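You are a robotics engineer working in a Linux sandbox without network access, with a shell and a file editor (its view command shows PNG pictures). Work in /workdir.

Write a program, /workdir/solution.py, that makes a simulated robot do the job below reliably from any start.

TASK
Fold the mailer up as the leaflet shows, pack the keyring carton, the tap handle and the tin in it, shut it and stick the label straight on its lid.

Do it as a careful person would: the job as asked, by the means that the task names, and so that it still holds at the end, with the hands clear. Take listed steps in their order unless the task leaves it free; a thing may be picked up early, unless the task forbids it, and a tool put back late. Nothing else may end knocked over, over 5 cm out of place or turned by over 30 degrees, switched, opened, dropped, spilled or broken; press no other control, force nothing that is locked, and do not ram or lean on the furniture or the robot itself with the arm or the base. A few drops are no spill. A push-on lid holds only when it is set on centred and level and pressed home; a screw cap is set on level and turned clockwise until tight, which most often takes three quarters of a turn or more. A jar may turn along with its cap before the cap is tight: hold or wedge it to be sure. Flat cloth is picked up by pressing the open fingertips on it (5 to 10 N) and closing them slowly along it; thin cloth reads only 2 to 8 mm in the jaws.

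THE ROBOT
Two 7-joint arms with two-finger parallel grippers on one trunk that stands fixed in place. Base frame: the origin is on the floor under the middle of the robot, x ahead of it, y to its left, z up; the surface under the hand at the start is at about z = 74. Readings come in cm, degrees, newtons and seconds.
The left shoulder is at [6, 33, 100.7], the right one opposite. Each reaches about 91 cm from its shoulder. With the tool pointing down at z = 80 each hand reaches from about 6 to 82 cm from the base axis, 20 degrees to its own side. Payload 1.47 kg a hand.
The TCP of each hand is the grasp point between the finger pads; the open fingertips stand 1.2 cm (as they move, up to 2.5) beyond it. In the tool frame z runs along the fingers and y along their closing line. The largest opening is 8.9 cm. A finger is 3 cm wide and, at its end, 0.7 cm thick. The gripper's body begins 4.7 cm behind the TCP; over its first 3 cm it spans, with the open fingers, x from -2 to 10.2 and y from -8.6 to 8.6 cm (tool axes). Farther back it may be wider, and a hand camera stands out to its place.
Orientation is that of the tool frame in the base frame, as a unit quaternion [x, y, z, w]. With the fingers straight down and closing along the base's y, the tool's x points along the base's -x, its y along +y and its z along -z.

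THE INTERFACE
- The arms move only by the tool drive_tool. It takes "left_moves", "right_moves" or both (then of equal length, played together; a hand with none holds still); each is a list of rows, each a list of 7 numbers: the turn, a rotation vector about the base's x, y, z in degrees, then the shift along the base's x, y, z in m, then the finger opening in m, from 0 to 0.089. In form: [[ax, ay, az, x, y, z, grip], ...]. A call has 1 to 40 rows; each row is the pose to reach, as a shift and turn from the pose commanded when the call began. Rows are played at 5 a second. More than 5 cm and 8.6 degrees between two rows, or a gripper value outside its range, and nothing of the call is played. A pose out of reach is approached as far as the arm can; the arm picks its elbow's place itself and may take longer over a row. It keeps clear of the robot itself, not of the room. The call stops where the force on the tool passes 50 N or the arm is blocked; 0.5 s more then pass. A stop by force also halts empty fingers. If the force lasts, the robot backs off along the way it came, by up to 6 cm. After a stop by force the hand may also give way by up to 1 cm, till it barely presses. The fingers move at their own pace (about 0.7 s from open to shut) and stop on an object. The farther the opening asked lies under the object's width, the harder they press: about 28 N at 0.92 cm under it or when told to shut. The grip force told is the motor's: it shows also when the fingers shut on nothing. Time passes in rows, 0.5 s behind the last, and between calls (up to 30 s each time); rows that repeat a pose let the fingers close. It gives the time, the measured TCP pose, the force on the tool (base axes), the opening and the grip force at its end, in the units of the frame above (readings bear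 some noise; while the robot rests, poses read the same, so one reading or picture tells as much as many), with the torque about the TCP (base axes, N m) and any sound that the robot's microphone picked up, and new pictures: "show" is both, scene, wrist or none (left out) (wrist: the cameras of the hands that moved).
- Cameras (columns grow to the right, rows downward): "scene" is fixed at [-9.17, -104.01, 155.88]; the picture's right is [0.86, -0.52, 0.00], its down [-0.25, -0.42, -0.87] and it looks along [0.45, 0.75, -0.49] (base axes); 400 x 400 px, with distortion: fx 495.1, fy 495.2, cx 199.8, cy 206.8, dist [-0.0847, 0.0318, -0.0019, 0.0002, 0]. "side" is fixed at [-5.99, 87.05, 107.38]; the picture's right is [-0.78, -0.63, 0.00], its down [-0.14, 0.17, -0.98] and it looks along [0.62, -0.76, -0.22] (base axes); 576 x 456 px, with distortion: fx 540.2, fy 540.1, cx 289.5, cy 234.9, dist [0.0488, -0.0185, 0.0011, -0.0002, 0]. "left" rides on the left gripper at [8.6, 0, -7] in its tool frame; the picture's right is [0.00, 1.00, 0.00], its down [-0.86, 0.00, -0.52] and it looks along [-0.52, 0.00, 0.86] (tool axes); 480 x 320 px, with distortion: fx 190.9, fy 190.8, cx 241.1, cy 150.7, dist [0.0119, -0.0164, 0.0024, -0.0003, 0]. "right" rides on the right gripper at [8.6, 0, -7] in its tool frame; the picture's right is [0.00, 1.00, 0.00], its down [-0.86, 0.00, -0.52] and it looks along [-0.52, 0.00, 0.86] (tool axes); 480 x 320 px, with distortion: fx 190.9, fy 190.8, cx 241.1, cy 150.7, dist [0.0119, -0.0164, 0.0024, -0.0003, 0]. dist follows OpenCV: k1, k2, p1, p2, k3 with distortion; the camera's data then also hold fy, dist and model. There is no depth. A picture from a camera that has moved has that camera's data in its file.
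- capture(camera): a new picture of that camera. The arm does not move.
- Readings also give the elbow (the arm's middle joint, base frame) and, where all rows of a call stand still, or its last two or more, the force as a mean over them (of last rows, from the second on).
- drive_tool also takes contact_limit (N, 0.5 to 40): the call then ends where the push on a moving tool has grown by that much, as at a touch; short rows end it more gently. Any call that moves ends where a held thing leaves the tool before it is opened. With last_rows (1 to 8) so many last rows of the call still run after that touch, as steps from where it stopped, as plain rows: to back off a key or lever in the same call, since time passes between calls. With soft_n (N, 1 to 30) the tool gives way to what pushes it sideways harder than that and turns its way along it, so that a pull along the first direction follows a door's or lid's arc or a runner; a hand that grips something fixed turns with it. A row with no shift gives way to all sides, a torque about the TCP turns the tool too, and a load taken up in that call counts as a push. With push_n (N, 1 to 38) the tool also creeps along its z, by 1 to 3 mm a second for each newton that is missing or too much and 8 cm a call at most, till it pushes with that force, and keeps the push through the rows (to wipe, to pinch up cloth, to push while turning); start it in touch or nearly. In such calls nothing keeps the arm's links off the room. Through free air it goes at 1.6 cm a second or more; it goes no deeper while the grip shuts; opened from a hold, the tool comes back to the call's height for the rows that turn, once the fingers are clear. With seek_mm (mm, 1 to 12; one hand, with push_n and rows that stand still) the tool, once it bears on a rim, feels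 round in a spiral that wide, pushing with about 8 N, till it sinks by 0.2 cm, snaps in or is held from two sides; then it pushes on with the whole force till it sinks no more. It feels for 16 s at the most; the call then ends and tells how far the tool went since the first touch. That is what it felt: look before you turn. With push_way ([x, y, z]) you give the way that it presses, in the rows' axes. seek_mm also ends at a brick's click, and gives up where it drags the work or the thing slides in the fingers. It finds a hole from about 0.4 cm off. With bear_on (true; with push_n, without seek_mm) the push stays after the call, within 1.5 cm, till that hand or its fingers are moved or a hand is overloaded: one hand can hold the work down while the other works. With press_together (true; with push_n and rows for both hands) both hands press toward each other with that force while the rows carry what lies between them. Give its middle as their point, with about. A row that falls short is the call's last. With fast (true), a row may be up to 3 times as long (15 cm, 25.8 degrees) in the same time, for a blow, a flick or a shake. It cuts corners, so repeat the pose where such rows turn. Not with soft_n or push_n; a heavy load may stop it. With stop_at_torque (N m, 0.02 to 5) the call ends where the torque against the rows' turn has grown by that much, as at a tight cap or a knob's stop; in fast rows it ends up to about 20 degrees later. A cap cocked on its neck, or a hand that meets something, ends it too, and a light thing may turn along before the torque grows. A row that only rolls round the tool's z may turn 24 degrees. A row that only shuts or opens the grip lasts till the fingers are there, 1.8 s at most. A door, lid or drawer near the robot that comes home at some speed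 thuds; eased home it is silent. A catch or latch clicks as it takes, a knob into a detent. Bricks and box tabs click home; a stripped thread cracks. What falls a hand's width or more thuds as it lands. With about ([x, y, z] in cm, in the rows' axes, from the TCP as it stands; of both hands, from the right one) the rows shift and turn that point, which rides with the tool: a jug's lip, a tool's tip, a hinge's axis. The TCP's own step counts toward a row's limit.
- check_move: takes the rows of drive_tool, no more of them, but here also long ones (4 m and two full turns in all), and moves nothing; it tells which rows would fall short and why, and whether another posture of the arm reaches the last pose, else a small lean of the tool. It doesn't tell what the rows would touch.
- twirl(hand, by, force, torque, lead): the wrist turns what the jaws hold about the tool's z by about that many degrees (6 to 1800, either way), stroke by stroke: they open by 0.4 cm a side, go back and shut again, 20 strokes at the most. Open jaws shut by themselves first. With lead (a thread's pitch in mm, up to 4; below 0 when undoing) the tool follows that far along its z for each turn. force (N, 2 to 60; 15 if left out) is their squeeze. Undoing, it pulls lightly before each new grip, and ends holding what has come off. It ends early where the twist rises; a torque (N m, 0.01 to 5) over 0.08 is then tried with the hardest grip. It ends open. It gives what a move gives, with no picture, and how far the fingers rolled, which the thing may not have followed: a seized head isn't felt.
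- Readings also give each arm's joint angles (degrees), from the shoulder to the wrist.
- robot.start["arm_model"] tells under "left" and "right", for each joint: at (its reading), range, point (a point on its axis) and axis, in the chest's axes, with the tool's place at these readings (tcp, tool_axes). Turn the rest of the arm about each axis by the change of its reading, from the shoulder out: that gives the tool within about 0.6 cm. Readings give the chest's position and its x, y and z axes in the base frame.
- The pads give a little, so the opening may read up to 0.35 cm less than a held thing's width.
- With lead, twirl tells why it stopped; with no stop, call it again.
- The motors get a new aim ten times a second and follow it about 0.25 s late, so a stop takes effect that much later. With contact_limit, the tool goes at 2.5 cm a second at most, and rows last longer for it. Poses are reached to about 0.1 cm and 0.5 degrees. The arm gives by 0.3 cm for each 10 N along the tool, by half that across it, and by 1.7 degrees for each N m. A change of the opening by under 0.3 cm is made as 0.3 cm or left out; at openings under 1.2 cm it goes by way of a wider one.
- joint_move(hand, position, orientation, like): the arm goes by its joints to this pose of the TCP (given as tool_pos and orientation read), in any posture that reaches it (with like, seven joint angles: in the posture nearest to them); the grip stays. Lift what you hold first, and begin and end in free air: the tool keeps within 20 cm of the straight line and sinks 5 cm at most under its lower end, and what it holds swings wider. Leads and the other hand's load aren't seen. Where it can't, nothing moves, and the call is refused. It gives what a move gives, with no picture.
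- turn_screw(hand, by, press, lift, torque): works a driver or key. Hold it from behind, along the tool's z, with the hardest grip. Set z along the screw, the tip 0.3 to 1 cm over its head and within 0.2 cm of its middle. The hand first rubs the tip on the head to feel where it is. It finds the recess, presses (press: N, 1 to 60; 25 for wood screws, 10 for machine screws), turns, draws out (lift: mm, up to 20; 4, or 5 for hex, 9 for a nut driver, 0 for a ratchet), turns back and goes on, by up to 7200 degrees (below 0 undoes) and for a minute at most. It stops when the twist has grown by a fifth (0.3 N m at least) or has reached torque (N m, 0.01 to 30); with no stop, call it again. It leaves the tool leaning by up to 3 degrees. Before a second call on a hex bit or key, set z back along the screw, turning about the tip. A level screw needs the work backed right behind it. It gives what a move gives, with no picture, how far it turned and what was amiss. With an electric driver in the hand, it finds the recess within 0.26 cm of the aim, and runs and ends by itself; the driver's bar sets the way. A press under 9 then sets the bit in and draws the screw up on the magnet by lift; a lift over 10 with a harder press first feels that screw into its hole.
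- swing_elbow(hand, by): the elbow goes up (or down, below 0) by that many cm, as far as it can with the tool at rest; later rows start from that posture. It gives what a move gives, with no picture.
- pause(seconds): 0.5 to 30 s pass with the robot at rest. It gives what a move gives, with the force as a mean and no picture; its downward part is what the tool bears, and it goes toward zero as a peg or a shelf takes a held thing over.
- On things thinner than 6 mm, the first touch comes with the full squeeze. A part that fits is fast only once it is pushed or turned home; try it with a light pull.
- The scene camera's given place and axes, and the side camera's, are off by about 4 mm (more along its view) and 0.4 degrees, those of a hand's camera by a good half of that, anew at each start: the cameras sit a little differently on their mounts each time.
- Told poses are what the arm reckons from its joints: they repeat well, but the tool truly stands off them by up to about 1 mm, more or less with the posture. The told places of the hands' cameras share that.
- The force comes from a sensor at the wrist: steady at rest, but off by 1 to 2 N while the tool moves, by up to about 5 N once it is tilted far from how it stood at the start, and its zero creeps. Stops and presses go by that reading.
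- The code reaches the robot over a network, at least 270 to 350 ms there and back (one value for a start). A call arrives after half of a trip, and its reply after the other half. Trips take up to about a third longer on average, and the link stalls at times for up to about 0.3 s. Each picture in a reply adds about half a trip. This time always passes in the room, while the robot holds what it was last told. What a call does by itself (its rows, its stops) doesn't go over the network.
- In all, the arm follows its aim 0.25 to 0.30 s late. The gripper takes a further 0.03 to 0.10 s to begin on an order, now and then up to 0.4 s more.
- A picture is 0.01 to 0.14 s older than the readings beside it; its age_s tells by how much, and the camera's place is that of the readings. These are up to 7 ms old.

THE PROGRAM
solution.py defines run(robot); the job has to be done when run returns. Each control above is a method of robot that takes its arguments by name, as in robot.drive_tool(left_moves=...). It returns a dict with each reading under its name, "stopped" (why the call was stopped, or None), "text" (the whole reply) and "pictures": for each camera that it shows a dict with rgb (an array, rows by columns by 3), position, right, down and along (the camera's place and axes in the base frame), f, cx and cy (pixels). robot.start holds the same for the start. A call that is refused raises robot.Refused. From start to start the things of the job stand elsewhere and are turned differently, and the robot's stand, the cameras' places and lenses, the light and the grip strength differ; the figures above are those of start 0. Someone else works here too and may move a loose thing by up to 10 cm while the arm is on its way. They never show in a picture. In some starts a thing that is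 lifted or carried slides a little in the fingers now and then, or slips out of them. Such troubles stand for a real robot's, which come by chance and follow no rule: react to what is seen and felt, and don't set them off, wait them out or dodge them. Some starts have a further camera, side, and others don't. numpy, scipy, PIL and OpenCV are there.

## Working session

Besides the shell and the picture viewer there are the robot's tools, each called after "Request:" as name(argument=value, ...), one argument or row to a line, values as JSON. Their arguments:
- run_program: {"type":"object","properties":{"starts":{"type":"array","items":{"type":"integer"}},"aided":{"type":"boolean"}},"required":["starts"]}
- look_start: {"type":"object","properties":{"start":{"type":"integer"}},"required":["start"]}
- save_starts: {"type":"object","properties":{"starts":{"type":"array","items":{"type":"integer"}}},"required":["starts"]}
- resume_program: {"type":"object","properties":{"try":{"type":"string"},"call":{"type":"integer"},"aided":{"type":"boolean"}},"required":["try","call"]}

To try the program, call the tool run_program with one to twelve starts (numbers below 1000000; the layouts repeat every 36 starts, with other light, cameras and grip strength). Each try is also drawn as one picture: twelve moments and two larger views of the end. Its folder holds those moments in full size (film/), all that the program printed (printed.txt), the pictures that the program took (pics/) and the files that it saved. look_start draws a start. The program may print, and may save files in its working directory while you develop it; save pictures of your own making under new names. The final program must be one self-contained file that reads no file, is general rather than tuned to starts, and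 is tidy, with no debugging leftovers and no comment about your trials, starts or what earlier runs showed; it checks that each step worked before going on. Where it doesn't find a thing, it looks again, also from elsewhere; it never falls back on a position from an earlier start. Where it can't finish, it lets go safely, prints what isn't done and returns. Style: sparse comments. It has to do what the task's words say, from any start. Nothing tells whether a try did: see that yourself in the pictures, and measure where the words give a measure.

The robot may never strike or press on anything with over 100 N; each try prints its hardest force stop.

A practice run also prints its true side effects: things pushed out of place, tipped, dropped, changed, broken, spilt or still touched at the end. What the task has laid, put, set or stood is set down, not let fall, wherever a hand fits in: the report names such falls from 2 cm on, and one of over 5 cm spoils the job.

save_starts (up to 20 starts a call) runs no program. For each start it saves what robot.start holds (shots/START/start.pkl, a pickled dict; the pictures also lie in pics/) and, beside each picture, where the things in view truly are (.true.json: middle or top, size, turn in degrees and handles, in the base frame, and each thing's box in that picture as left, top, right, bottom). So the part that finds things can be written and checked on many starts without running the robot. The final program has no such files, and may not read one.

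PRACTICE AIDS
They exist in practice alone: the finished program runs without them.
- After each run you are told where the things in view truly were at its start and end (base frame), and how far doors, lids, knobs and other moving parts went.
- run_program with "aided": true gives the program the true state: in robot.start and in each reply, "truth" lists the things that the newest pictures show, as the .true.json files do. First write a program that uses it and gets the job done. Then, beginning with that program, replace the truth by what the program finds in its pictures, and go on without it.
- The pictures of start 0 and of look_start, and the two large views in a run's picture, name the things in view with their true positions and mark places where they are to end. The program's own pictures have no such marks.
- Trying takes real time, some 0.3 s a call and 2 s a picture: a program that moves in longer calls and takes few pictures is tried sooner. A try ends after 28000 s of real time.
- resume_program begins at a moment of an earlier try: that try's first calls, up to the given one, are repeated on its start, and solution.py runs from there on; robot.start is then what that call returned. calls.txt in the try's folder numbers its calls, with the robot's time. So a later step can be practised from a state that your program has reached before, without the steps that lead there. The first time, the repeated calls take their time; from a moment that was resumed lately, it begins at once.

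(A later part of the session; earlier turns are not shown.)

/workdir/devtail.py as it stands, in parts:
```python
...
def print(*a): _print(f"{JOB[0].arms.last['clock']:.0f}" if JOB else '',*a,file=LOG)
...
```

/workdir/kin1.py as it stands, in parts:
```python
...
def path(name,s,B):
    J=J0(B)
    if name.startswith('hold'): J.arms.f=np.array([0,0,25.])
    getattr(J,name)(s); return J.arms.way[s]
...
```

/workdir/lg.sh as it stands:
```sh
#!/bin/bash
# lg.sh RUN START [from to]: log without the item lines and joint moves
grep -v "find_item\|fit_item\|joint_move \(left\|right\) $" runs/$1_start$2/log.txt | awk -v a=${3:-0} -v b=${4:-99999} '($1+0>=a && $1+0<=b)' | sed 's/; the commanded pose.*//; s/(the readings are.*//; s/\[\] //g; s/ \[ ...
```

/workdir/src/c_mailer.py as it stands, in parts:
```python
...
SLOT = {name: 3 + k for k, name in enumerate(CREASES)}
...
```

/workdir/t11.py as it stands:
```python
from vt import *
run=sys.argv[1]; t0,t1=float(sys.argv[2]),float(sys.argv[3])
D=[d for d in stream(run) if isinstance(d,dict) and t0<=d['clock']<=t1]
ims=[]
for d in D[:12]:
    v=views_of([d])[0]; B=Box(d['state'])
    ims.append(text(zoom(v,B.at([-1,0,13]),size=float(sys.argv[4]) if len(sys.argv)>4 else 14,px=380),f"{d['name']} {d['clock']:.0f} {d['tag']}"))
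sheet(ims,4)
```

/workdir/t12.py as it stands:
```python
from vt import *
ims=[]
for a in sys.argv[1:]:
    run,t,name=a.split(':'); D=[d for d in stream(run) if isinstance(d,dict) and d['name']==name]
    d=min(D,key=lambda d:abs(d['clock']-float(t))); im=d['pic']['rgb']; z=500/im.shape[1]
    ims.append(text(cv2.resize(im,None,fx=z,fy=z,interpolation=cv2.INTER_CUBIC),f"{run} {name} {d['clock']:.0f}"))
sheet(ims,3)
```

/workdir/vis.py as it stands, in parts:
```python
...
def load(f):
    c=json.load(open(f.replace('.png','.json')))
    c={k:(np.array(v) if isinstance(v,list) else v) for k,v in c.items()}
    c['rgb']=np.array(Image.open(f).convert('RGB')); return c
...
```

```bash
cd /workdir; grep -hE "roll_side.*\[" runs/*/log.txt | cut -c1-260 | tail -12; echo; grep -hE "^[0-9]+ +roll_side" runs/069_*/log.txt runs/070_*/log.txt runs/074_*/log.txt | awk '{print $NF}' | tr '\n' ' '; echo; cat > t30.py <<'E'
import pickle,glob,sys,numpy as np
sys.path.insert(0,'src')
from c_mailer import *
for d in sorted(sum((glob.glob(f'runs/{r}_*') for r in sys.argv[1:]),[])):
    f=open(d+'/shots.pkl','rb'); out=[]
    while True:
        try: e=pickle.load(f)
        except EOFError: break
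        if isinstance(e,tuple) and e[0]=='look':
            _,before,exp,st,known,est=e
            if 'front' in exp and exp['front']==72:
                out=[f"{st[SLOT[c]]:.0f}/{est[SLOT[c]]:.0f}" if c in known else f"?/{est[SLOT[c]]:.0f}" for c in (('wing',1),('wing',-1),'lid','flap','back')]
    print(d[5:],*out)
E
python3 t30.py 069 070 074
```

```text
675 roll_side tip [-1.0, 4.9, 8.6] g0.0 F [-0.0, 0.4, 0.7] ['FW90', 'LWT88', 'LIW9', 'LFE89'] [-0.3, -0.1, 0.0] 0
678 roll_side tip [-1.0, 4.7, 7.8] g0.0 F [0.2, 0.4, 0.7] ['FW90', 'LWT94', 'LIW9', 'LFE89'] [-0.3, -0.1, 0.0] 0
681 roll_side tip [-1.0, 4.6, 7.3] g0.0 F [-0.0, 2.0, 5.5] ['FW90', 'LWT87', 'LIW21', 'LFE90', 'LBE91'] [-0.3, -0.1, 0.0] 0
684 roll_side tip [-0.6, 4.3, 7.8] g0.0 F [-0.1, -0.0, -0.3] ['FW90', 'LFE89', 'LBE91'] [-0.3, -0.1, 0.0] 0
687 roll_side tip [-0.6, 5.1, 7.9] g1.5 F [-0.0, 0.1, -0.2] ['FW90', 'LIW7', 'LFE89', 'LBE91'] [-0.3, -0.1, 0.0] 0
690 roll_side tip [-0.6, 5.7, 7.8] g3.0 F [-0.3, 0.3, -0.3] ['FW90', 'LIW7', 'LFE89', 'LBE91'] [-0.2, -0.1, 0.0] 0
693 roll_side tip [-0.7, 6.5, 7.8] g4.5 F [-0.1, -0.0, -0.1] ['FW90', 'LIW7', 'LFE89', 'LBE91'] [-0.2, -0.1, 0.0] 0
696 roll_side tip [-0.6, 7.3, 7.9] g6.0 F [-0.1, 0.1, -0.2] ['FW90', 'LWT53', 'LIW7', 'LFE89', 'LBE91'] [-0.2, -0.1, 0.0] 0
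699 roll_side tip [-0.6, 7.8, 7.8] g7.2 F [-0.3, 0.2, 0.0] ['FW90', 'LWT53', 'LIW7', 'LFE89', 'LBE91'] [-0.2, -0.1, 0.0] 0
702 roll_side tip [-0.6, 8.0, 5.3] g7.2 F [-0.2, 0.1, -0.1] ['FW90', 'LOW32', 'LWT50', 'LIW7', 'LFE89', 'LBE91'] [-0.2, -0.1, -0.0] 0
704 roll_side tip [-0.6, 8.0, 5.3] g7.2 F [-0.2, -0.1, 0.0] ['FW90', 'LOW32', 'LWT50', 'LIW7', 'LFE89', 'LBE91'] [-0.2, -0.2, -0.1] 0
707 roll_side tip [-0.6, 7.4, 5.1] g6.0 F [-0.2, 0.5, -0.2] ['FW90', 'LOW32', 'LIW7', 'LFE89', 'LBE91'] [-0.2, -0.1, -0.0] 0

0,-1,1 0,0,1 1,0,2 0,0,2 0,0,1 1,0,1 -1,1,2 0,0,3 0,0,2 0,0,1 -1,1,1 0,0,1 1,0,2 0,0,2 0,0,3 0,0,1 0,-1,2 0,0,1 0,0,2 0,-1,1 0,0,1 0,0,1 0,0,1 0,-1,1 1,0,1 0,0,2 0,0,1 0,1,1 0,0,2 0,0,1 1,0,1 0,0,2 0,0,2 0,0,0 0,0,0 0,0,0 0,1,0 0,0,3 1,0,1 0,0,2 -1,-1,1 0,0,2 0,0,2 0,0,2 0,0,2 0,0,2 -1,0,2 0,0,2 0,0,2 0,0,1 0,0,2 0,0,2 0,-1,0 0,0,3 1,0,2 -3,-16,20g6.4 0,0,0 0,0,0 0,0,0 0,0,2 -9,3,13 1,1,2 1,-1,1 0,0,2 0,0,1 1,1,1 0,-1,2 -1,-1,2 0,0,1 0,0,2 -1,-1,1 1,-1,2 -1,-1,1 1,0,1 -1,-1,1 
069_start14 1/1 1/1 1/0 ?/2 92/92
069_start26 1/1 1/1 1/-1 ?/3 92/92
069_start27 1/2 1/2 1/-1 ?/4 92/93
069_start28 1/1 1/1 1/-0 ?/3 92/92
069_start29 1/1 1/1 1/1 ?/2 93/91
069_start31 1/2 1/0 1/-0 ?/3 92/93
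069_start32 1/1 0/-0 1/-1 ?/1 92/93
069_start33 1/-1 0/-1 1/-3 ?/2 92/92
069_start34 1/1 0/0 1/0 ?/3 92/92
069_start35 1/-0 1/2 1/-3 ?/5 92/94
069_start7 1/1 1/1 1/-1 ?/3 93/93
069_start9 1/1 1/1 1/-1 ?/4 92/92
070_start180 1/2 1/0 1/-2 ?/2 93/94
070_start181 0/1 1/1 1/-0 ?/3 92/92
070_start183 1/1 2/2 1/-2 ?/4 92/93
070_start189 1/1 1/0 1/-1 ?/3 93/94
070_start194
070_start196 1/1 0/1 1/1 ?/2 93/92
070_start197 1/1 1/2 1/-1 ?/4 93/93
070_start204 1/1 1/1 1/-1 ?/2 93/93
070_start209 0/-1 1/1 1/0 ?/1 92/93
070_start210 1/2 1/1 1/0 ?/3 93/92
070_start211 1/1 1/1 1/-0 ?/3 93/92
070_start215 1/2 1/0 1/0 ?/2 92/92
074_start194 1/1 1/0 1/-1 ?/2 92/93
074_start220 1/1 1/1 1/-0 ?/3 93/93
074_start221 1/1 0/1 1/-2 ?/4 92/93
074_start222 1/1 0/-0 1/1 ?/2 93/92
074_start224 17/18 0/-0 1/-1 ?/3 93/93
074_start226 1/2 1/0 1/0 ?/2 92/93
074_start227 1/1 1/1 1/-3 ?/3 92/94
074_start228 0/1 1/-0 1/1 ?/2 93/91
074_start229 0/-0 1/2 1/0 ?/2 92/92
074_start231 1/-0 0/-0 1/-1 ?/3 92/93
074_start234 1/1 0/1 1/-0 ?/3 92/93
074_start235 1/2 0/1 1/0 ?/4 92/92
```

```bash
cd /workdir; cat src/a_core.py | sed -n 1,158p; ls *.py
```

```text
"""Folds a cardboard mailer, packs three things in it, shuts it and labels it.

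Lengths are in cm and angles in degrees. The mailer's frame has its origin under the middle of the base,
u toward the lid, v to the left and h up. s is 1 for the left hand or side and -1 for the right.
"""
import re
from collections import Counter
from contextlib import suppress
from dataclasses import dataclass
from functools import partial

import cv2
import numpy as np
from scipy.spatial.transform import Rotation as Rot

TABLE = 74.0
HAND = {1: 'left', -1: 'right'}
SHOULDER = {1: np.array([6, 33]), -1: np.array([6, -33])}
DOWN = Rot.from_quat([0, 1, 0, 0])
UP = np.array([0, 0, 1.0])
CARD = 0.27
HALF_U, HALF_V, EAR_V, WALL = 5.15, 9.33, 9.0, 6.83
OUTER, TOP, INNER, LID, FLAP = 6.79, 0.7, 6.58, 9.94, 6.08


class Trouble(Exception):
    """A move went wrong; the step may be tried again."""


class Unfinished(Exception):
    """The job can't go on."""


def rx(d): return Rot.from_euler('x', d, degrees=True)
def ry(d): return Rot.from_euler('y', d, degrees=True)
def rz(d): return Rot.from_euler('z', d, degrees=True)
def cos(d): return np.cos(np.radians(d))
def sin(d): return np.sin(np.radians(d))
def ray(d): return np.array([cos(d), sin(d)])
def bearing(d): return np.degrees(np.arctan2(d[1], d[0]))
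def norm(d): return np.linalg.norm(d, axis=-1)
def wrap(d, period=360): return (d + period / 2) % period - period / 2
def ramp(x, x0, x1, y0, y1): return float(np.interp(x, [x0, x1], [y0, y1]))
def not_within(x, low, high): return x < low or x > high


def tool(s, lean=0, roll=0, pitch=0):
    """Hand s leans to its own side and (pitch) to the robot; roll 0 has the camera in front, 90 inward."""
    return ry(-pitch) * rx(-s * lean) * rz(s * roll) * DOWN


def tip_length(grip):
    return float(np.interp(grip, [0, 3, 6, 7.5, 8.9], [2.45, 2.47, 2.08, 1.72, 1.2]))


class Frame:
    def __init__(self, origin, yaw, z=TABLE):
        self.o = np.array([origin[0], origin[1], z], float)
        self.yaw = yaw
        self.R = rz(yaw)

    def at(self, p): return self.o + self.R.apply(p)
    def local(self, p): return self.R.inv().apply(np.asarray(p, float) - self.o)

    def tip(self, p, R, grip=0, x=0, y=0):
        """The pose that puts the point (x, y) of the fingertips' plane at p."""
        R = self.R * R
        return self.at(p) - R.apply([x, y, tip_length(grip)]), R, grip


def backed(pose, by):
    return pose[0] - pose[1].apply([0, 0, by]), pose[1], pose[2]


def between(a, b, step=4.0, turn=8.4, count=None):
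    """Poses from a (left out) to b."""
    spin = (b[1] * a[1].inv()).as_rotvec()
    count = count or max(1, int(np.ceil(max(norm(b[0] - a[0]) / step, np.degrees(norm(spin)) / turn) - 1e-6)))
    return [(a[0] + (b[0] - a[0]) * t, Rot.from_rotvec(spin * t) * a[1], a[2] + (b[2] - a[2]) * t)
            for t in np.arange(1, count + 1) / count]


def rolling(a, b):
    """The two straight ways from pose a to pose b: rolling the short way round, and the long way."""
    def split(R):
        z = R.apply(UP)
        axis = np.cross(-UP, z)
        tilt = axis / max(norm(axis), 1e-9) * np.arccos(np.clip(-z[2], -1, 1))
        return tilt, bearing(Rot.from_rotvec(-tilt).apply(R.apply([-1, 0, 0])))
    (tilt0, roll0), (tilt1, roll1) = split(a[1]), split(b[1])
    short, ways = wrap(roll1 - roll0), []
    for turn in (short, short - np.copysign(360, short)):
        count = int(max(norm(b[0] - a[0]) / 4.5, np.hypot(turn, np.degrees(norm(tilt1 - tilt0))) / 8)) + 1
        ways.append([(a[0] + (b[0] - a[0]) * t, Rot.from_rotvec(tilt0 + (tilt1 - tilt0) * t) * rz(roll0 + turn * t) * DOWN,
                      a[2] + (b[2] - a[2]) * t) for t in np.arange(1, count + 1) / count])
    return ways


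class Chain:
    """An arm's kinematics, for many postures at once. Like the robot, it follows the tool with the least joint motion."""

    def __init__(self, s, model, chest):
        self.s, self.at, self.limits = s, np.array(model['at']), np.array(model['range'])
        self.points, self.axes = np.array(model['point']) + chest, np.array(model['axis'])
        self.tcp, self.turn = np.array(model['tcp']) + chest, np.array(model['tool_axes']).T
        self.feeder, self.shunned = np.zeros(2), []
        self.skew = [np.cross(np.eye(3), a / norm(a)) for a in self.axes]
        self.seeds = np.random.default_rng(0).uniform([-90, -50, -90, 60, -130, 20, -180], [90, 60, 90, 140, 130, 120, 180], (160, 7))

    def place(self, q):
        """The tool's position and axes, the joints' points and the Jacobian."""
        M, t, points, axes = np.tile(np.eye(3), (len(q), 1, 1)), np.zeros((len(q), 3)), [], []
        for p, a, K, by in zip(self.points, self.axes, self.skew, np.radians(q - self.at).T[..., None, None]):
            points.append(M @ p + t)
            axes.append(M @ a)
            M = M @ (np.eye(3) + np.sin(by) * K + (1 - np.cos(by)) * (K @ K))
            t = points[-1] - M @ p
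        p, points, axes = M @ self.tcp + t, np.stack(points, 1), np.stack(axes, 1)
        return p, M @ self.turn, points, np.concatenate([np.cross(axes, p[:, None] - points) / 25, axes], 2)

    def reach(self, q, pose, steps=6):
        goal = pose[1].as_matrix()
        for step in range(steps + 1):
            p, M, points, J = self.place(q)
            error = np.c_[(pose[0] - p) / 25, Rot.from_matrix(goal @ M.transpose(0, 2, 1)).as_rotvec()]
            there, square = norm(error) < 4e-3, J.transpose(0, 2, 1) @ J + 1e-4 * np.eye(6)
            if there.all() or step == steps:
                return q, there, points, square
            change = (J @ np.linalg.solve(square, error[..., None]))[..., 0]
            q = q + np.degrees(change * np.minimum(1, 0.4 / (np.abs(change).max(1, keepdims=True) + 1e-9)))

    def postures(self, pose):
        q, there, *_ = self.reach(self.seeds, pose, 25)
        return wrap(q[there])

    def follow(self, q, way):
        """How much room each posture keeps along the way, about in degrees.

        That is to the stops, singular places, the trunk, the table, the feeder and postures in which the arm got stuck before.
        """
        room = np.full(len(q), 90.0)
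        for pose in way:
            alive = room > -60
            if not alive.any():
                break
            before = q[alive]
            now, there, points, square = self.reach(before, pose)
            elbow, wrist = points[:, 3], points[:, 5]
            floor = TABLE + np.interp(norm(wrist[:, :2] - self.feeder), [13, 19], [6, 0])
            room[alive] = np.min([
                room[alive], (now - self.limits[:, 0]).min(1), (self.limits[:, 1] - now).min(1), np.where(there, 90, -90),
                now[:, 3] - 30, 2 * (168 - now[:, 3]), 35 - np.abs(now - before).max(1),
                110 * np.sqrt(np.linalg.eigvalsh(square)[:, 0]) - 3,
                2 * (elbow[:, 2] - TABLE - 18), 2 * (self.s * elbow[:, 1] - 12), 4 * (wrist[:, 2] - floor - 10.5),
                *(np.abs(now - bad).max(1) - 10 for bad in self.shunned[-6:])], 0)
            q = q.copy()
            q[alive] = now
        return room
arm.py
build.py
core.py
crop.py
dev.py
devnames.py
devtail.py
ed.py
exp.py
exp2.py
fake.py
fake2.py
fold.py
g0.py
geo.py
kin0.py
kin1.py
kin2.py
kin3.py
kin4.py
lay.py
leaf.py
mkjob.py
model.py
mont.py
p.py
r196.py
solution.py
summ.py
t1.py
t10.py
t11.py
t12.py
t13.py
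t14.py
t15.py
t16.py
t17.py
t18.py
t19.py
t2.py
t20.py
t21.py
t22.py
t23.py
t24.py
t25.py
t25b.py
t26.py
t27.py
t3.py
t30.py
t4.py
t5.py
t6.py
t7.py
t8.py
t9.py
t9_.py
ta.py
top.py
vis.py
vt.py
```

```bash
cd /workdir; for st in lift_front lift_back lift_side; do echo == $st; for d in runs/06[0-9]_* runs/07[04]_*; do n=$(grep -cE "^[0-9]+ +$st" $d/log.txt 2>/dev/null); lim=1; [ $st = lift_side ] && lim=2; if [ "${n:-0}" -gt $lim ]; then echo $d; grep -A2 -E "^[0-9]+ +$st" $d/log.txt | grep -E "$st|LOOK" | cut -c1-170; fi; done; done; grep -hE "^[0-9]+ +lift_back" runs/069_*/log.txt runs/070_*/log.txt runs/074_*/log.txt | cut -c1-90 | head -40; cat geo.py | head -60
```

```text
== lift_front
runs/060_start1
113   lift_front L 0,0,0 0,0,0 -10,1,4
116   lift_front L 0,0,0
122 LOOK @41.0,-3.8,-3 q1.00 FW=0?
159   lift_front L 0,0,0 0,0,0 -9,0,3 -7,-1,0 -6,-3,-1 -6,-1,-1 -3,0,-1 0,0,0
162 LOOK @41.7,-3.6,-2 q0.98 FW=31
runs/065_start18
143   lift_front L -1,0,-5 -6,1,19
160   lift_front L -6,0,7 -4,-2,-1 0,0,0 -5,1,0 0,0,0 1,0,0
162 LOOK @41.8,7.3,352 q0.98 FW=-0
188   lift_front L 1,0,0 -2,0,8 -10,-1,8 -7,-1,2 -6,0,1 -7,-1,0 -4,1,0 0,0,0
190 LOOK @41.9,7.4,352 q0.96 FW=30
runs/065_start19
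979   lift_front L 0,0,0 0,0,0
983   lift_front L 0,0,0
992 LOOK @50.6,3.1,11 q0.99 FW=1?
1033   lift_front L 0,0,0 0,0,0 -7,-1,1 -6,-2,-1 -6,-3,-1 -7,-1,-2 -3,1,-2 0,0,0
1035 LOOK @51.5,3.6,12 q0.97 FW=31
runs/065_start5
174   lift_front L 0,1,1 1,0,0 -8,-2,1 -7,-2,-1 -6,-3,-3 -12,-2,2 1,0,-1 0,0,0
177 LOOK @43.2,2.5,354 q0.99 FW=1
198   lift_front L 0,0,0 0,0,0 -9,0,4 -9,-1,-5 -10,-1,0
202   lift_front L 0,0,-1
208 LOOK @43.5,2.5,354 q0.99 err 0.2,0.2,0.0 FW=2?
245   lift_front L 0,0,0 0,0,0 -9,0,4 -9,-1,-3 -11,0,3 -2,1,2 -5,1,2 0,0,0
248 LOOK @44.1,2.7,354 q0.98 err 0.3,0.3,0.2 FW=27
runs/068_start23
197   lift_front L 0,0,0 0,0,0
202   lift_front L 0,0,0
209 LOOK @45.7,3.2,355 q1.00 err 0.1,-0.3,0.1 FW=0?
248   lift_front L 0,0,0 0,0,0 -8,-1,1 -8,-1,-1 -5,-2,-2 -6,-2,-2 -3,0,-1 0,0,0
250 LOOK @46.2,3.6,356 q0.98 FW=33
runs/068_start26
188   lift_front L 0,0,0 0,0,0 -9,0,2
191   lift_front L 0,0,0
199 LOOK @45.3,17.7,-2 q1.00 FW=2?
237   lift_front L 0,0,0 0,0,0 -7,-1,0 -7,-1,-1 -3,-2,-2 -5,-1,-2 -4,0,-2 0,0,0
240 LOOK @46.2,18.1,-1 q0.96 FW=31
runs/069_start32
151   lift_front L 0,0,0 0,1,5 -7,0,5 -6,-1,1 -3,0,-1 -5,0,0 0,0,0 0,0,0
154 LOOK @50.3,12.6,13 q0.97 FW=1
179   lift_front L 0,0,0 -1,0,6 -8,0,6 -7,0,1 -5,-1,0 -6,0,0 -4,1,1 0,0,0
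182 LOOK @50.6,12.7,14 q0.95 FW=32
runs/074_start231
241   lift_front L 0,0,-1 -2,0,7 -9,-1,7 -8,0,2 -3,0,0 -5,0,0 0,0,0 0,0,1
244 LOOK @47.9,15.7,357 q0.99 err 0.2,0.2,0.2 FW=0
270   lift_front L 0,0,0 -4,-1,11 -7,-1,8 -6,0,1 -3,0,-1 -4,0,0 -3,0,1 1,0,0
273 LOOK @48.1,15.7,357 q0.97 err 0.2,0.2,0.0 FW=32
== lift_back
runs/060_start16
238   lift_back L 0,0,0 0,1,2 2,1,3 0,0,0 0,0,0 3,1,0 0,0,0 0,0,0
241 LOOK @40.3,16.7,7 q0.97 BW=-1
271   lift_back L 0,0,0 -2,1,7 6,2,3 6,2,0 3,3,0 6,3,0 2,0,0 0,0,0
273 LOOK @40.2,16.7,8 q0.97 BW=25
363   lift_back L 0,0,0 -2,1,4 2,1,4 0,0,0 2,5,1 7,6,2 1,1,0 0,0,0
366 LOOK @40.4,17.0,6 q0.96 BW=28
runs/060_start9
483   lift_back L 0,0,0 1,0,1 2,1,3 0,0,0 0,0,0 3,1,-1 0,0,0 0,0,0
485 LOOK @51.9,16.6,5 q0.97 BW=-3
522   lift_back L 0,0,0 -1,0,4 7,2,3 6,2,0 2,3,0 7,2,-1 2,1,0 0,0,0
525 LOOK @51.8,16.6,6 q0.97 BW=23
runs/065_start11
351   lift_back L 1,0,0 -2,0,5 2,1,4 1,1,2 -1,0,-1 0,1,-1 0,-1,2 0,0,0
354 LOOK @45.7,11.8,355 q0.98 err 0.3,0.3,0.1 BW=-3
385   lift_back L 0,0,0 -3,1,7 4,1,4 5,1,1 3,3,0 6,2,-2 3,-1,2 0,0,1
387 LOOK @45.6,11.8,355 q0.94 err 0.2,0.3,0.2 BW=23
runs/065_start19
1056   lift_back L 0,0,0 -1,0,3 2,1,4 0,0,0 -1,0,0 1,1,0
1071   lift_back L 0,0,0
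1132   lift_back L 0,0,0 0,0,4 6,1,3 6,1,0 4,2,0 6,1,0 2,-1,-1 0,0,0
1135 LOOK @51.4,3.6,12 q0.95 BW=25
runs/065_start2
277   lift_back L 0,0,0 -1,1,4 2,0,4 1,0,0 0,0,0 2,0,0 1,-1,0 0,0,0
280 LOOK @45.0,15.5,-1 q0.96 BW=-1
312   lift_back L 0,-1,0 -1,1,5 2,1,4 3,0,-1 3,2,-1 7,2,-1 2,1,0 0,0,0
316 LOOK @45.0,15.5,-1 q0.95 err 0.2,0.2,0.0 BW=25
runs/069_start35
297   lift_back L 0,0,0 -1,0,3 2,2,4 0,0,0 -1,0,0 3,0,0 0,0,0 0,1,0
299 LOOK @50.1,12.0,8 q0.97 err 0.5,0.4,0.2 BW=-4(0)
328   lift_back L 0,0,0 -2,1,5 2,1,4 0,0,0 0,0,0 4,0,0 0,0,0 1,0,0
330 LOOK @50.1,12.0,8 q0.96 err 0.5,0.4,0.7 BW=-4(0)
360   lift_back L 0,0,0 0,0,3 2,1,3 0,0,0 1,1,0 5,1,0 0,0,0 1,0,0
362 LOOK @50.0,12.0,8 q0.96 err 0.5,0.4,0.5 BW=-4(0)
390   lift_back L 0,0,0 -1,0,3 2,1,3 0,0,0 2,3,0 5,2,0 2,0,1 0,0,0
393 LOOK @50.0,11.9,9 q0.91 err 0.5,0.4,0.6 BW=22(26) L=9(1)
runs/074_start224
217   lift_back L 0,0,0 -1,0,3 6,1,2 7,1,0 2,3,-1 5,3,0 0,-1,0 0,0,0
219 LOOK @49.4,8.5,2 q0.93 BW=7
250   lift_back L 0,0,0 -1,0,4 2,1,4 3,0,0 2,3,0 9,3,1 2,1,1 0,0,0
253 LOOK @49.4,8.6,2 q0.96 BW=27
== lift_side
runs/060_start9
790   lift_side R 0,0,0 0,-1,3 -1,-8,6 0,-7,1 0,-5,0 1,-5,1 1,-2,1 0,-2,1 0,-1,0
890   lift_side L 2,0,4 0,1,2g3.9 -3,6,5g3.9 -1,4,-1g3.9 -3,1,-1 -2,0,-1 -1,0,-5 -1,0,-5 -1,0,-5
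959   lift_side L -1,-1,-1 -3,2,13g3.9 -3,8,10g3.9 -1,6,4 -1,2,0 -2,1,0 0,1,-4 0,1,-4 0,1,-4
1012   lift_side L 1,3,9
1035   lift_side L 0,-2,-6g3.9 -1,2,-2g3.9 0,1,-5g3.9 -2,-1,-8 -2,-1,-8 -1,-3,-12 -1,-3,-12 -1,-2,-12
1104   lift_side L -1,-3,-9 -4,3,15g3.9 -2,8,11g3.9 -1,5,6g3.9 -1,2,1 -1,2,1 0,0,-3 0,1,-3 0,0,-3
378   lift_back R -1,0,0 0,-1,4 4,-1,4 5,-1,0 3,-2,0 5,-2,0 2,0,1 0,0,-1
288   lift_back L 0,0,0 0,0,4 4,1,3 5,1,0 2,2,0 5,2,0 2,-1,0 0,0,0
209   lift_back L 0,0,0 -2,0,4 4,2,3 4,2,0 4,3,0 5,2,-1 1,-1,2 0,0,0
292   lift_back L 0,0,0 -1,1,5 6,2,3 6,2,0 3,3,0 6,1,0 2,0,0 0,0,0
229   lift_back R 0,0,0 -1,0,3 5,-1,1 5,-1,0 3,-3,0 6,-3,0 2,0,0 0,0,0
266   lift_back L 0,0,0 0,0,3 6,2,3 5,2,0 3,3,0 6,3,0 2,0,0 0,0,0
214   lift_back L 0,0,0 -1,1,4 5,1,3 4,2,0 3,2,0 5,2,0 1,0,0 0,0,0
254   lift_back L 1,0,0 0,0,2 6,2,4 5,1,0 1,2,1 5,1,0 5,0,-1 0,0,-1
178   lift_back L 0,0,0 -1,0,3 5,2,4 5,1,0 4,1,-1 5,2,0 2,0,0 0,0,0
297   lift_back L 0,0,0 -1,0,3 2,2,4 0,0,0 -1,0,0 3,0,0 0,0,0 0,1,0
328   lift_back L 0,0,0 -2,1,5 2,1,4 0,0,0 0,0,0 4,0,0 0,0,0 1,0,0
360   lift_back L 0,0,0 0,0,3 2,1,3 0,0,0 1,1,0 5,1,0 0,0,0 1,0,0
390   lift_back L 0,0,0 -1,0,3 2,1,3 0,0,0 2,3,0 5,2,0 2,0,1 0,0,0
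265   lift_back L 0,0,0 -1,1,4 5,1,3 4,1,0 4,2,0 6,2,0 1,0,1 0,0,0
540   lift_back L 0,0,0 -1,0,3 6,1,2 5,1,0 4,3,0 6,3,0 2,0,1 0,0,0
296   lift_back L 0,0,0 0,0,4 7,2,2 6,2,0 2,3,0 8,2,-1 2,0,1 0,0,0
270   lift_back R 0,0,0 -1,-1,4 6,-1,1 6,-1,-1 4,-4,0 5,-3,-1 2,0,0 0,0,0
250   lift_back L 0,0,0 -1,0,5 6,1,3 5,1,0 3,3,0 5,3,0 2,0,-1 0,0,0
372   lift_back L 0,0,0 -2,1,4 5,1,3 5,1,0 4,2,0 5,2,0 1,-1,0 0,0,0
270   lift_back L 0,0,0 -1,0,5 7,2,3 7,3,0 1,2,0 4,2,-1 2,1,0 0,0,0
460   lift_back L 0,0,0 -2,1,6 4,2,4 4,2,0 2,3,1 7,2,0 1,2,-2 0,0,0
158   lift_back L 0,0,0 -1,1,3 5,1,3 6,1,0 4,2,0 6,3,0 2,0,0 0,0,0
271   lift_back R 0,0,0 -2,0,3 6,-1,3 5,-2,0 3,-2,-1 5,-2,-1 2,0,0 0,0,0
228   lift_back L 0,0,0 -2,1,4 5,2,3 5,2,0 3,4,0 6,3,0 1,0,0 0,0,0
330   lift_back L 0,0,0 -1,1,5 5,1,3 5,2,0 4,3,0 7,3,0 1,1,0 0,0,0
333   lift_back L 0,0,0 -1,0,5 7,1,3 6,2,0 3,2,0 6,2,0 2,1,1 0,0,0
408   lift_back R 0,0,0 -2,0,4 7,-1,1 6,-2,0 4,-3,0 7,-2,0 2,0,-1 0,0,0
211   lift_back L -1,0,2 0,0,1 7,2,1 7,2,-2 5,2,-2 7,2,-2 3,1,-1 1,1,-2
244   lift_back L 0,0,0 0,0,4 4,1,3 4,1,0 2,2,0 5,2,0 2,0,1 0,0,0
339   lift_back L 0,0,0 -1,0,3 6,1,2 5,2,0 3,3,0 5,3,0 2,0,1 0,0,0
217   lift_back L 0,0,0 -1,0,3 6,1,2 7,1,0 2,3,-1 5,3,0 0,-1,0 0,0,0
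250   lift_back L 0,0,0 -1,0,4 2,1,4 3,0,0 2,3,0 9,3,1 2,1,1 0,0,0
292   lift_back L 0,0,0 -1,0,5 6,2,3 6,3,0 3,2,0 5,3,-1 2,-2,2 0,0,0
211   lift_back L 0,0,0 -2,0,4 7,1,2 6,2,0 4,2,-1 8,3,-2 2,0,0 0,0,0
259   lift_back R 0,0,0 1,1,2 6,-1,2 6,-1,0 4,-3,0 6,-3,0 2,0,0 0,0,0
230   lift_back R 0,0,0 -1,0,2 7,-1,2 6,-2,-1 4,-3,0 6,-3,0 2,-1,0 0,0,0
306   lift_back L -1,0,2 0,0,2 3,1,3 2,1,1 4,3,-2 5,3,-2 3,0,1 1,0,-1
200   lift_back L 0,0,0 1,0,3 2,1,4 0,0,0 1,2,-1 5,2,0 3,0,1 0,0,0
262   lift_back L 0,0,0 0,0,2 4,1,2 4,0,0 3,0,0 5,1,-1 1,1,0 0,0,0
from model import *
def box(x,y,t,res=0.35):
    g=[np.linspace(a,b,max(2,int((b-a)/res)+1)) for a,b in (x,y,t)]
    P=np.stack(np.meshgrid(*g,indexing='ij'),-1); m=np.ones(P.shape[:3],bool); m[1:-1,1:-1,1:-1]=False
    return P[m]
_c={}
def hand(g):
    g=round(g,1)
    if g in _c: return _c[g]
    T=tip_length(g); parts={}
    def two(P): return np.r_[P,P*[1,-1,1]]
    parts['pad']=two(np.r_[box((-1.5,1.5),(g/2,g/2+0.4),(0,4),0.2),box((-1.5,1.5),(g/2,g/2+0.65),(0.4,4),0.2),box((-0.8,0.8),(g/2,g/2+1.2),(1.0,4.5),0.25)])
    L=[]; W=6+0.29*g
    for t in np.arange(4.5,10,0.3):
        w=np.interp(t,[4.5,6.6,8,10],[g/2+1.2,W,W,5.3]); L.append(box((-1.5 if t<5.5 else -2,1.5 if t<5.5 else 2),(max(g/2*(6.9-t)/2.4,0),w),(t,t+0.01)))
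    parts['link']=two(np.concatenate(L))
    parts['body']=np.r_[box((-2,3.7),(-5.3,5.3),(T+4.7,T+7.5),0.5),box((-5.7,3.7),(-5.3,5.3),(T+7.5,T+14),0.5),box((-4.5,4.5),(-4.5,4.5),(T+14,T+26),0.7)]
    parts['cam']=np.r_[box((7.5,10.2),(-2.2,2.2),(T+6.5,T+10),0.4),box((3.7,7.5),(-0.8,0.8),(T+9,T+13),0.5)]
    _c[g]={k:np.c_[P[:,:2],T-P[:,2]] for k,P in parts.items()}; return _c[g]
def polydist(Q,poly):
    a=np.array(poly,float); b=np.roll(a,-1,0); d=b-a
    t=np.clip(((Q[:,None]-a)*d).sum(-1)/(d*d).sum(-1),0,1); D=np.linalg.norm(Q[:,None]-a-t[...,None]*d,axis=-1).min(1)
    cross=((a[:,1]>Q[:,None,1])!=(b[:,1]>Q[:,None,1]))&(Q[:,None,0]<a[:,0]+d[:,0]*(Q[:,None,1]-a[:,1])/np.where(d[:,1]==0,1e-9,d[:,1]))
    return np.where(cross.sum(1)%2==1,0,D)
O=Frame((0,0),0,0)
def gaps(pose,angles,limit=1.0,only=None):
    p,R,g=pose; out={}; pl=fold(angles)
    for part,P in hand(g).items():
        W=R.apply(P)+p
        if W[:,2].min()<limit and not only: out[part,'table']=W[:,2].min()
        for name,(M,t) in pl.items():
            if only and name not in only: continue
            Q=(W-t)@M; k=np.abs(Q[:,2])<limit+0.14
            o=np.array(PANELS[name][3]); k&=(Q[:,:2]>o.min(0)-limit).all(1)&(Q[:,:2]<o.max(0)+limit).all(1)
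            if k.any():
                d=np.hypot(polydist(Q[k,:2],o),np.maximum(np.abs(Q[k,2])-0.135,0))
                if d.min()<limit: out[part,name]=d.min()
    return out
def pushed(pose,angles,name,top=178,step=1):
    """raises the panel's angle till the hand is clear of it"""
    kids=[name]
    for n,v in PANELS.items():
        if v[0] in kids: kids.append(n)
    while angles.get(name,0)<top and gaps(pose,angles,0.04,kids): angles[name]=angles.get(name,0)+step
    return angles.get(name,0)
def dense(way,step=0.4,turn=3):
    A=Arms.__new__(Arms); A.cmd={1:way[0]}
    return [way[0]]+A.rows({1:way[1:]},step,turn)[1]
def nm(n): return n if isinstance(n,str) else f'{n[0]}{n[1]:+d}'
def trace(way,angles,name=None,limit=0.8,skip=()):
    angles=dict(angles)
    for k in range(len(way)-1):
        worst={}
        for pose in dense(way[k:k+2]):
            if name: pushed(pose,angles,name)
            for key,d in gaps(pose,angles,limit).items(): worst[key]=min(worst.get(key,9),d)
        print(k+1,angles.get(name,''),' '.join(f'{a}/{nm(b)}:{d:.1f}' for (a,b),d in worst.items() if (a,b) not in skip and not (a=='pad' and b==name)))
```

```bash
cd /workdir; W=200 ./lg.sh 074 221 660 790 | cut -c1-190; grep -hE "^[0-9]+ +(pick_up|bring|stow)" runs/069_*/log.txt runs/070_*/log.txt runs/074_*/log.txt | grep -E "stow" | grep -E "g(1|2)\.[0-9]" | cut -c1-150; grep -hE "^[0-9]+ +close_side" runs/069_*/log.txt runs/070_*/log.txt runs/074_*/log.txt | awk '{print $4}' | tr '\n' ' '
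```

```text
667   stow L 0,0,0g4.9 0,0,0g4.9 0,0,1g4.9 0,0,0 0,0,0
671 LOOK @43.2,6.7,355 q0.92 err 0.2,0.1,-0.2
692   pick_up L 0,0,0 0,0,0 0,0,0g5.3 0,0,0g5.3
697   bring L 0,0,0g5.3
707   stow L 0,0,0g5.3 0,0,0g5.3 0,0,1g5.3 0,0,0 0,0,0
711 LOOK @43.1,6.7,355 q0.92
729   pick_up L 0,0,0 0,0,0 0,0,0g1.7 0,0,-1g1.7
734   bring L 0,0,-1g1.7
743   stow L 0,0,-1g1.7 0,0,0g1.7 0,0,0g1.7 0,0,0 0,0,0
744   joint_move left off11
747   swing left -5 
750 LOOK @42.8,1.8,365 q0.33/0.89
765   hold_wall R 0,0,0 0,0,0g1.0 -2,-3,11g1.0
765 LOOK @42.7,1.8,365 q0.86
787   fold_wing L 0,0,0 -1,0,1 0,0,0
899   stow L 1,0,0g2.5 1,0,0g2.5 1,1,1g2.5 1,0,0 1,1,0
805   stow L 0,0,0g2.5 0,0,-1g2.5 0,-1,0g2.5 0,0,0 0,0,0
781   stow L 0,0,-1g2.5 0,0,-1g2.5 0,0,0g2.5 0,0,0 -1,0,-1
788   stow L 0,0,0g2.5 0,0,0g2.5 0,0,1g2.5 0,0,0 1,0,0
754   stow L 0,0,-1g2.5 0,0,-1g2.5 0,0,1g2.5 0,0,0 0,0,0
839   stow L 0,0,-1g2.5 0,0,-1g2.5 0,0,1g2.5 0,0,0 0,0,0
724   stow L 0,1,-1g2.5 0,0,-1g2.5 1,0,1g2.5 0,0,0 0,1,0
760   stow L 0,1,-1g2.5 0,1,-1g2.5 0,1,1g2.5 0,0,-1 0,1,-1
691   stow L 0,-1,-1g2.5 0,0,-1g2.5 0,0,1g2.5 0,0,0 0,0,0
884   stow L 0,0,-1g2.4 0,0,-1g2.4 0,1,0g2.4 0,0,0 1,0,0
804   stow L 0,0,-1g2.5 0,0,-1g2.5 0,-1,1g2.5 0,0,0 0,0,0
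1048   stow L 0,0,-1g2.5 0,0,-1g2.5 0,0,1g2.5 0,0,0 1,1,0
792   stow L 0,0,0g2.4 0,0,0g2.4 0,-1,1g2.4 0,0,0 0,0,0
775   stow L 1,1,-1g2.5 0,0,0g2.5 0,0,1g2.5 0,0,0 0,0,0
793   stow L -1,0,0g2.5 -1,0,0g2.5 -1,0,1g2.5 -1,0,0 -1,0,0
898   stow L 0,0,0g2.5 0,0,0g2.5 0,0,2g2.5 0,0,0 0,0,0
1035   stow L 0,0,0g2.5 0,0,0g2.5 0,0,2g2.5 0,-1,0 0,-1,0
697   stow L 0,0,-1g2.5 0,0,-1g2.5 -1,0,0g2.5 0,0,0 0,0,0
817   stow L -1,0,-1g2.5 -1,0,-1g2.5 0,0,1g2.5 -1,0,0 -1,-1,0
759   stow L 0,1,0g2.5 0,0,-1g2.5 0,1,1g2.5 0,0,-1 0,0,0
859   stow L -1,0,0g2.5 -1,0,-1g2.5 0,-1,0g2.5 0,0,0 -1,0,0
841   stow L 0,0,-1g2.5 0,0,-1g2.5 0,0,1g2.5 0,0,0 1,0,0
938   stow L 0,0,-1g2.5 0,0,0g2.5 0,0,0g2.5 0,0,0 0,0,0
708   stow L 0,0,-1g2.5 0,0,0g2.5 0,0,1g2.5 0,0,0 1,-1,0
743   stow L 0,0,-1g1.7 0,0,0g1.7 0,0,0g1.7 0,0,0 0,0,0
892   stow L 0,0,0g2.4 0,0,0g2.4 0,0,1g2.4 0,0,0 0,0,0
845   stow L 0,0,-1g2.5 0,0,0g2.5 0,0,1g2.5 0,0,0 0,0,0
739   stow L 0,0,-1g2.4 0,0,-1g2.4 0,-1,0g2.4 0,0,0 0,0,0
795   stow L 1,0,0g2.5 0,0,0g2.5 1,0,1g2.5 1,0,0 0,0,0
749   stow L 0,0,-1g2.4 0,0,-1g2.4 0,0,0g2.4 0,0,0 0,0,0
833   stow L 0,0,0g2.5 0,0,0g2.5 0,0,1g2.5 0,0,0 0,0,0
826   stow L 1,0,0g2.4 0,0,0g2.4 0,0,1g2.4 0,0,0 0,0,0
809   stow L 0,0,-1g2.4 0,0,-1g2.4 0,-1,0g2.4 0,0,0 0,0,0
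3,1,0 0,0,1 0,-2,2 0,5,3 0,2,1 0,5,4 -1,-6,4 0,1,2 1,-1,0 1,-4,5 -1,-4,3 2,0,0 0,2,-1 1,2,-2 1,-2,1 0,0,3 2,-4,2 0,-1,0 3,-2,-1 0,0,2 0,-4,3 0,3,1 1,-4,3 0,6,10 0,1,0 0,8,9 1,6,9 0,-4,5 0,-4,4 0,7,3 0,2,-1 1,6,6 -1,1,0 0,1,0 0,0,0 0,0,0 0,0,0 0,1,1 1,6,5 1,0,0 0,3,-1 2,4,2 0,2,2 1,-2,3 2,3,1 -1,3,0 1,2,0 2,1,1 0,4,4 1,2,4 1,-4,5 1,-2,3 2,5,4 0,-5,10 1,5,5 1,-1,1g4.8 0,0,0 0,0,0 0,0,0 1,-5,4 0,3,1 -2,2,3 -1,1,0 -17,12,32 0,1,0 1,6,5 1,-4,5 1,4,1 0,9,9 0,1,1 1,4,4 1,-6,5 0,-3,0 1,6,7 0,-5,5 1,4,7 1,-6,4 0,3,6 
```

```bash
cd /workdir; python3 t11.py 074_start221 712 770; python3 - <<'E'
import pickle,numpy as np
f=open('/workdir/runs/074_start221/shots.pkl','rb')
while True:
    try: e=pickle.load(f)
    except EOFError: break
    if isinstance(e,dict) and 705<e['clock']<770:
        t=e['truth'].get('tap handle'); m=e['truth'].get('mailer')
        print(round(e['clock']),e['name'],e['tag'],t and (t['centre'],t['yaw'],t.get('tilt')), m and (m['centre'],m['yaw']), np.round(e['pose'][1][0],1), np.round(e['q'][1][0]))
E
awk '$0 ~ /7(3[89]|4[0-9]|50)\./' runs/074_start221/calls.txt | cut -c1-200 | head -20
```

```text
711 left _look look ([36.6, 52.5, 74.9], -68.0, 0) ([42.9, 6.6, 74.1], -95.0) [37.  28.8 98.8] [ 76. -94. -64. 140. -40.  85. -97.]
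711 right _look look ([36.6, 52.5, 74.9], -68.0, 0) ([42.9, 6.6, 74.1], -95.0) [37.  28.8 98.8] [ 76. -94. -64. 140. -40.  85. -97.]
711 scene pack _look ([36.6, 52.5, 74.9], -68.0, 0) ([42.9, 6.6, 74.1], -95.0) [37.  28.8 98.8] [ 76. -94. -64. 140. -40.  85. -97.]
715 left seek lookouts ([36.6, 52.5, 74.9], -68.0, 0) ([42.9, 6.6, 74.1], -95.0) [36.5 52.5 96.4] [ 55. -67. -61. 133. -54.  93. -59.]
729 left carry_in slid ([44.7, 27.5, 77.3], -97.0, 1) ([42.9, 6.6, 74.1], -95.0) [45.5 34.5 79.5] [ 92. -69. -90. 138. -76.  75. -47.]
750 left _look look ([41.8, -0.8, 78.5], -89.0, 32) ([42.7, 1.7, 74.1], -86.0) [37.  28.9 98.8] [ 76. -94. -64. 140. -40.  85. -97.]
750 right _look look ([41.8, -0.8, 78.5], -89.0, 32) ([42.7, 1.7, 74.1], -86.0) [37.  28.9 98.8] [ 76. -94. -64. 140. -40.  85. -97.]
750 scene pack _look ([41.8, -0.8, 78.5], -89.0, 32) ([42.7, 1.7, 74.1], -86.0) [37.  28.9 98.8] [ 76. -94. -64. 140. -40.  85. -97.]
765 left _look look ([41.6, -0.7, 78.4], -88.0, 30) ([42.7, 1.8, 74.1], -86.0) [36.9 28.8 98.9] [ 76. -94. -64. 140. -40.  85. -97.]
765 right _look look ([41.6, -0.7, 78.4], -88.0, 30) ([42.7, 1.8, 74.1], -86.0) [36.9 28.8 98.9] [ 76. -94. -64. 140. -40.  85. -97.]
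765 scene hold _look ([41.6, -0.7, 78.4], -88.0, 30) ([42.7, 1.8, 74.1], -86.0) [36.9 28.8 98.9] [ 76. -94. -64. 140. -40.  85. -97.]
378 739.4 s drive_tool
379 741.0 s drive_tool
380 742.6 s drive_tool
381 744.0 s drive_tool
382 746.7 s joint_move
383 748.0 s swing_elbow
384 749.5 s drive_tool
385 750.5 s drive_tool
386 750.8 s capture
```

View /tmp/m.png

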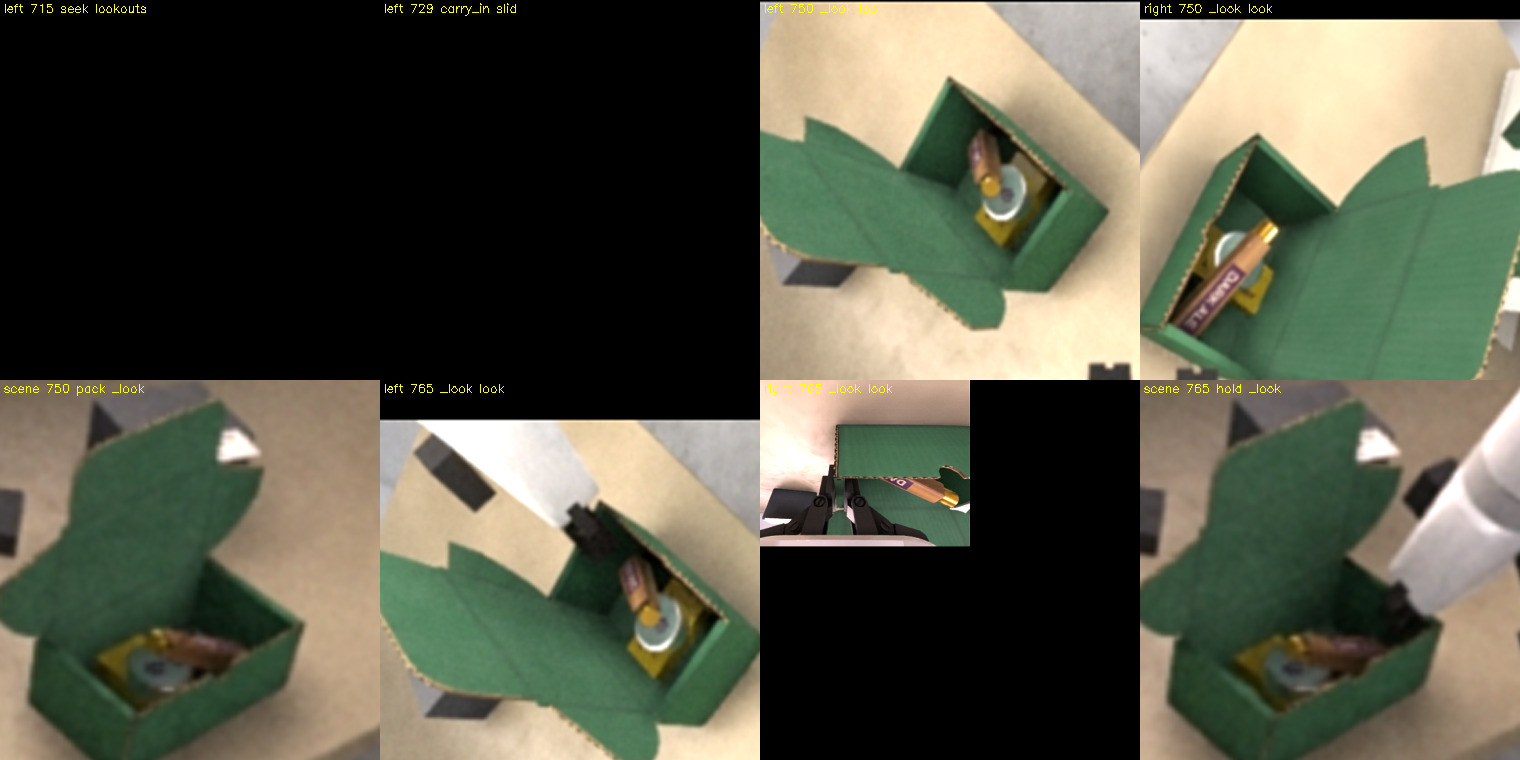

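```bash
cd /workdir; awk '$1>=711 && $1<=744' runs/074_start221/log.txt | cut -c1-160; echo; grep -hE "^[0-9]+ +slid " runs/069_*/log.txt runs/070_*/log.txt runs/074_*/log.txt | awk '{printf "%s %s %s %s | ", $3, $(NF-2), $(NF-1), $NF; if (NR%4==0) print ""}' | cut -c1-200; python3 t12.py 074_start221:729:left 074_start221:715:left
```

```text
711 LOOK @43.1,6.7,355 q0.92
715   find_item tap handle 0.85 @36.5,52.5,288 off -0.1,-0.0,-4
715   fit_item tap handle @36.5,52.6,292 off -0.1,0.1,-0 0.94
729   pick_up L 0,0,0 0,0,0 0,0,0g1.7 0,0,-1g1.7
729   fit_item tap handle @45.8,34.3,264 off 1.1,6.8,1 0.30
734   bring L 0,0,-1g1.7
743   stow L 0,0,-1g1.7 0,0,0g1.7 0,0,0g1.7 0,0,0 0,0,0
744   joint_move left off11
```

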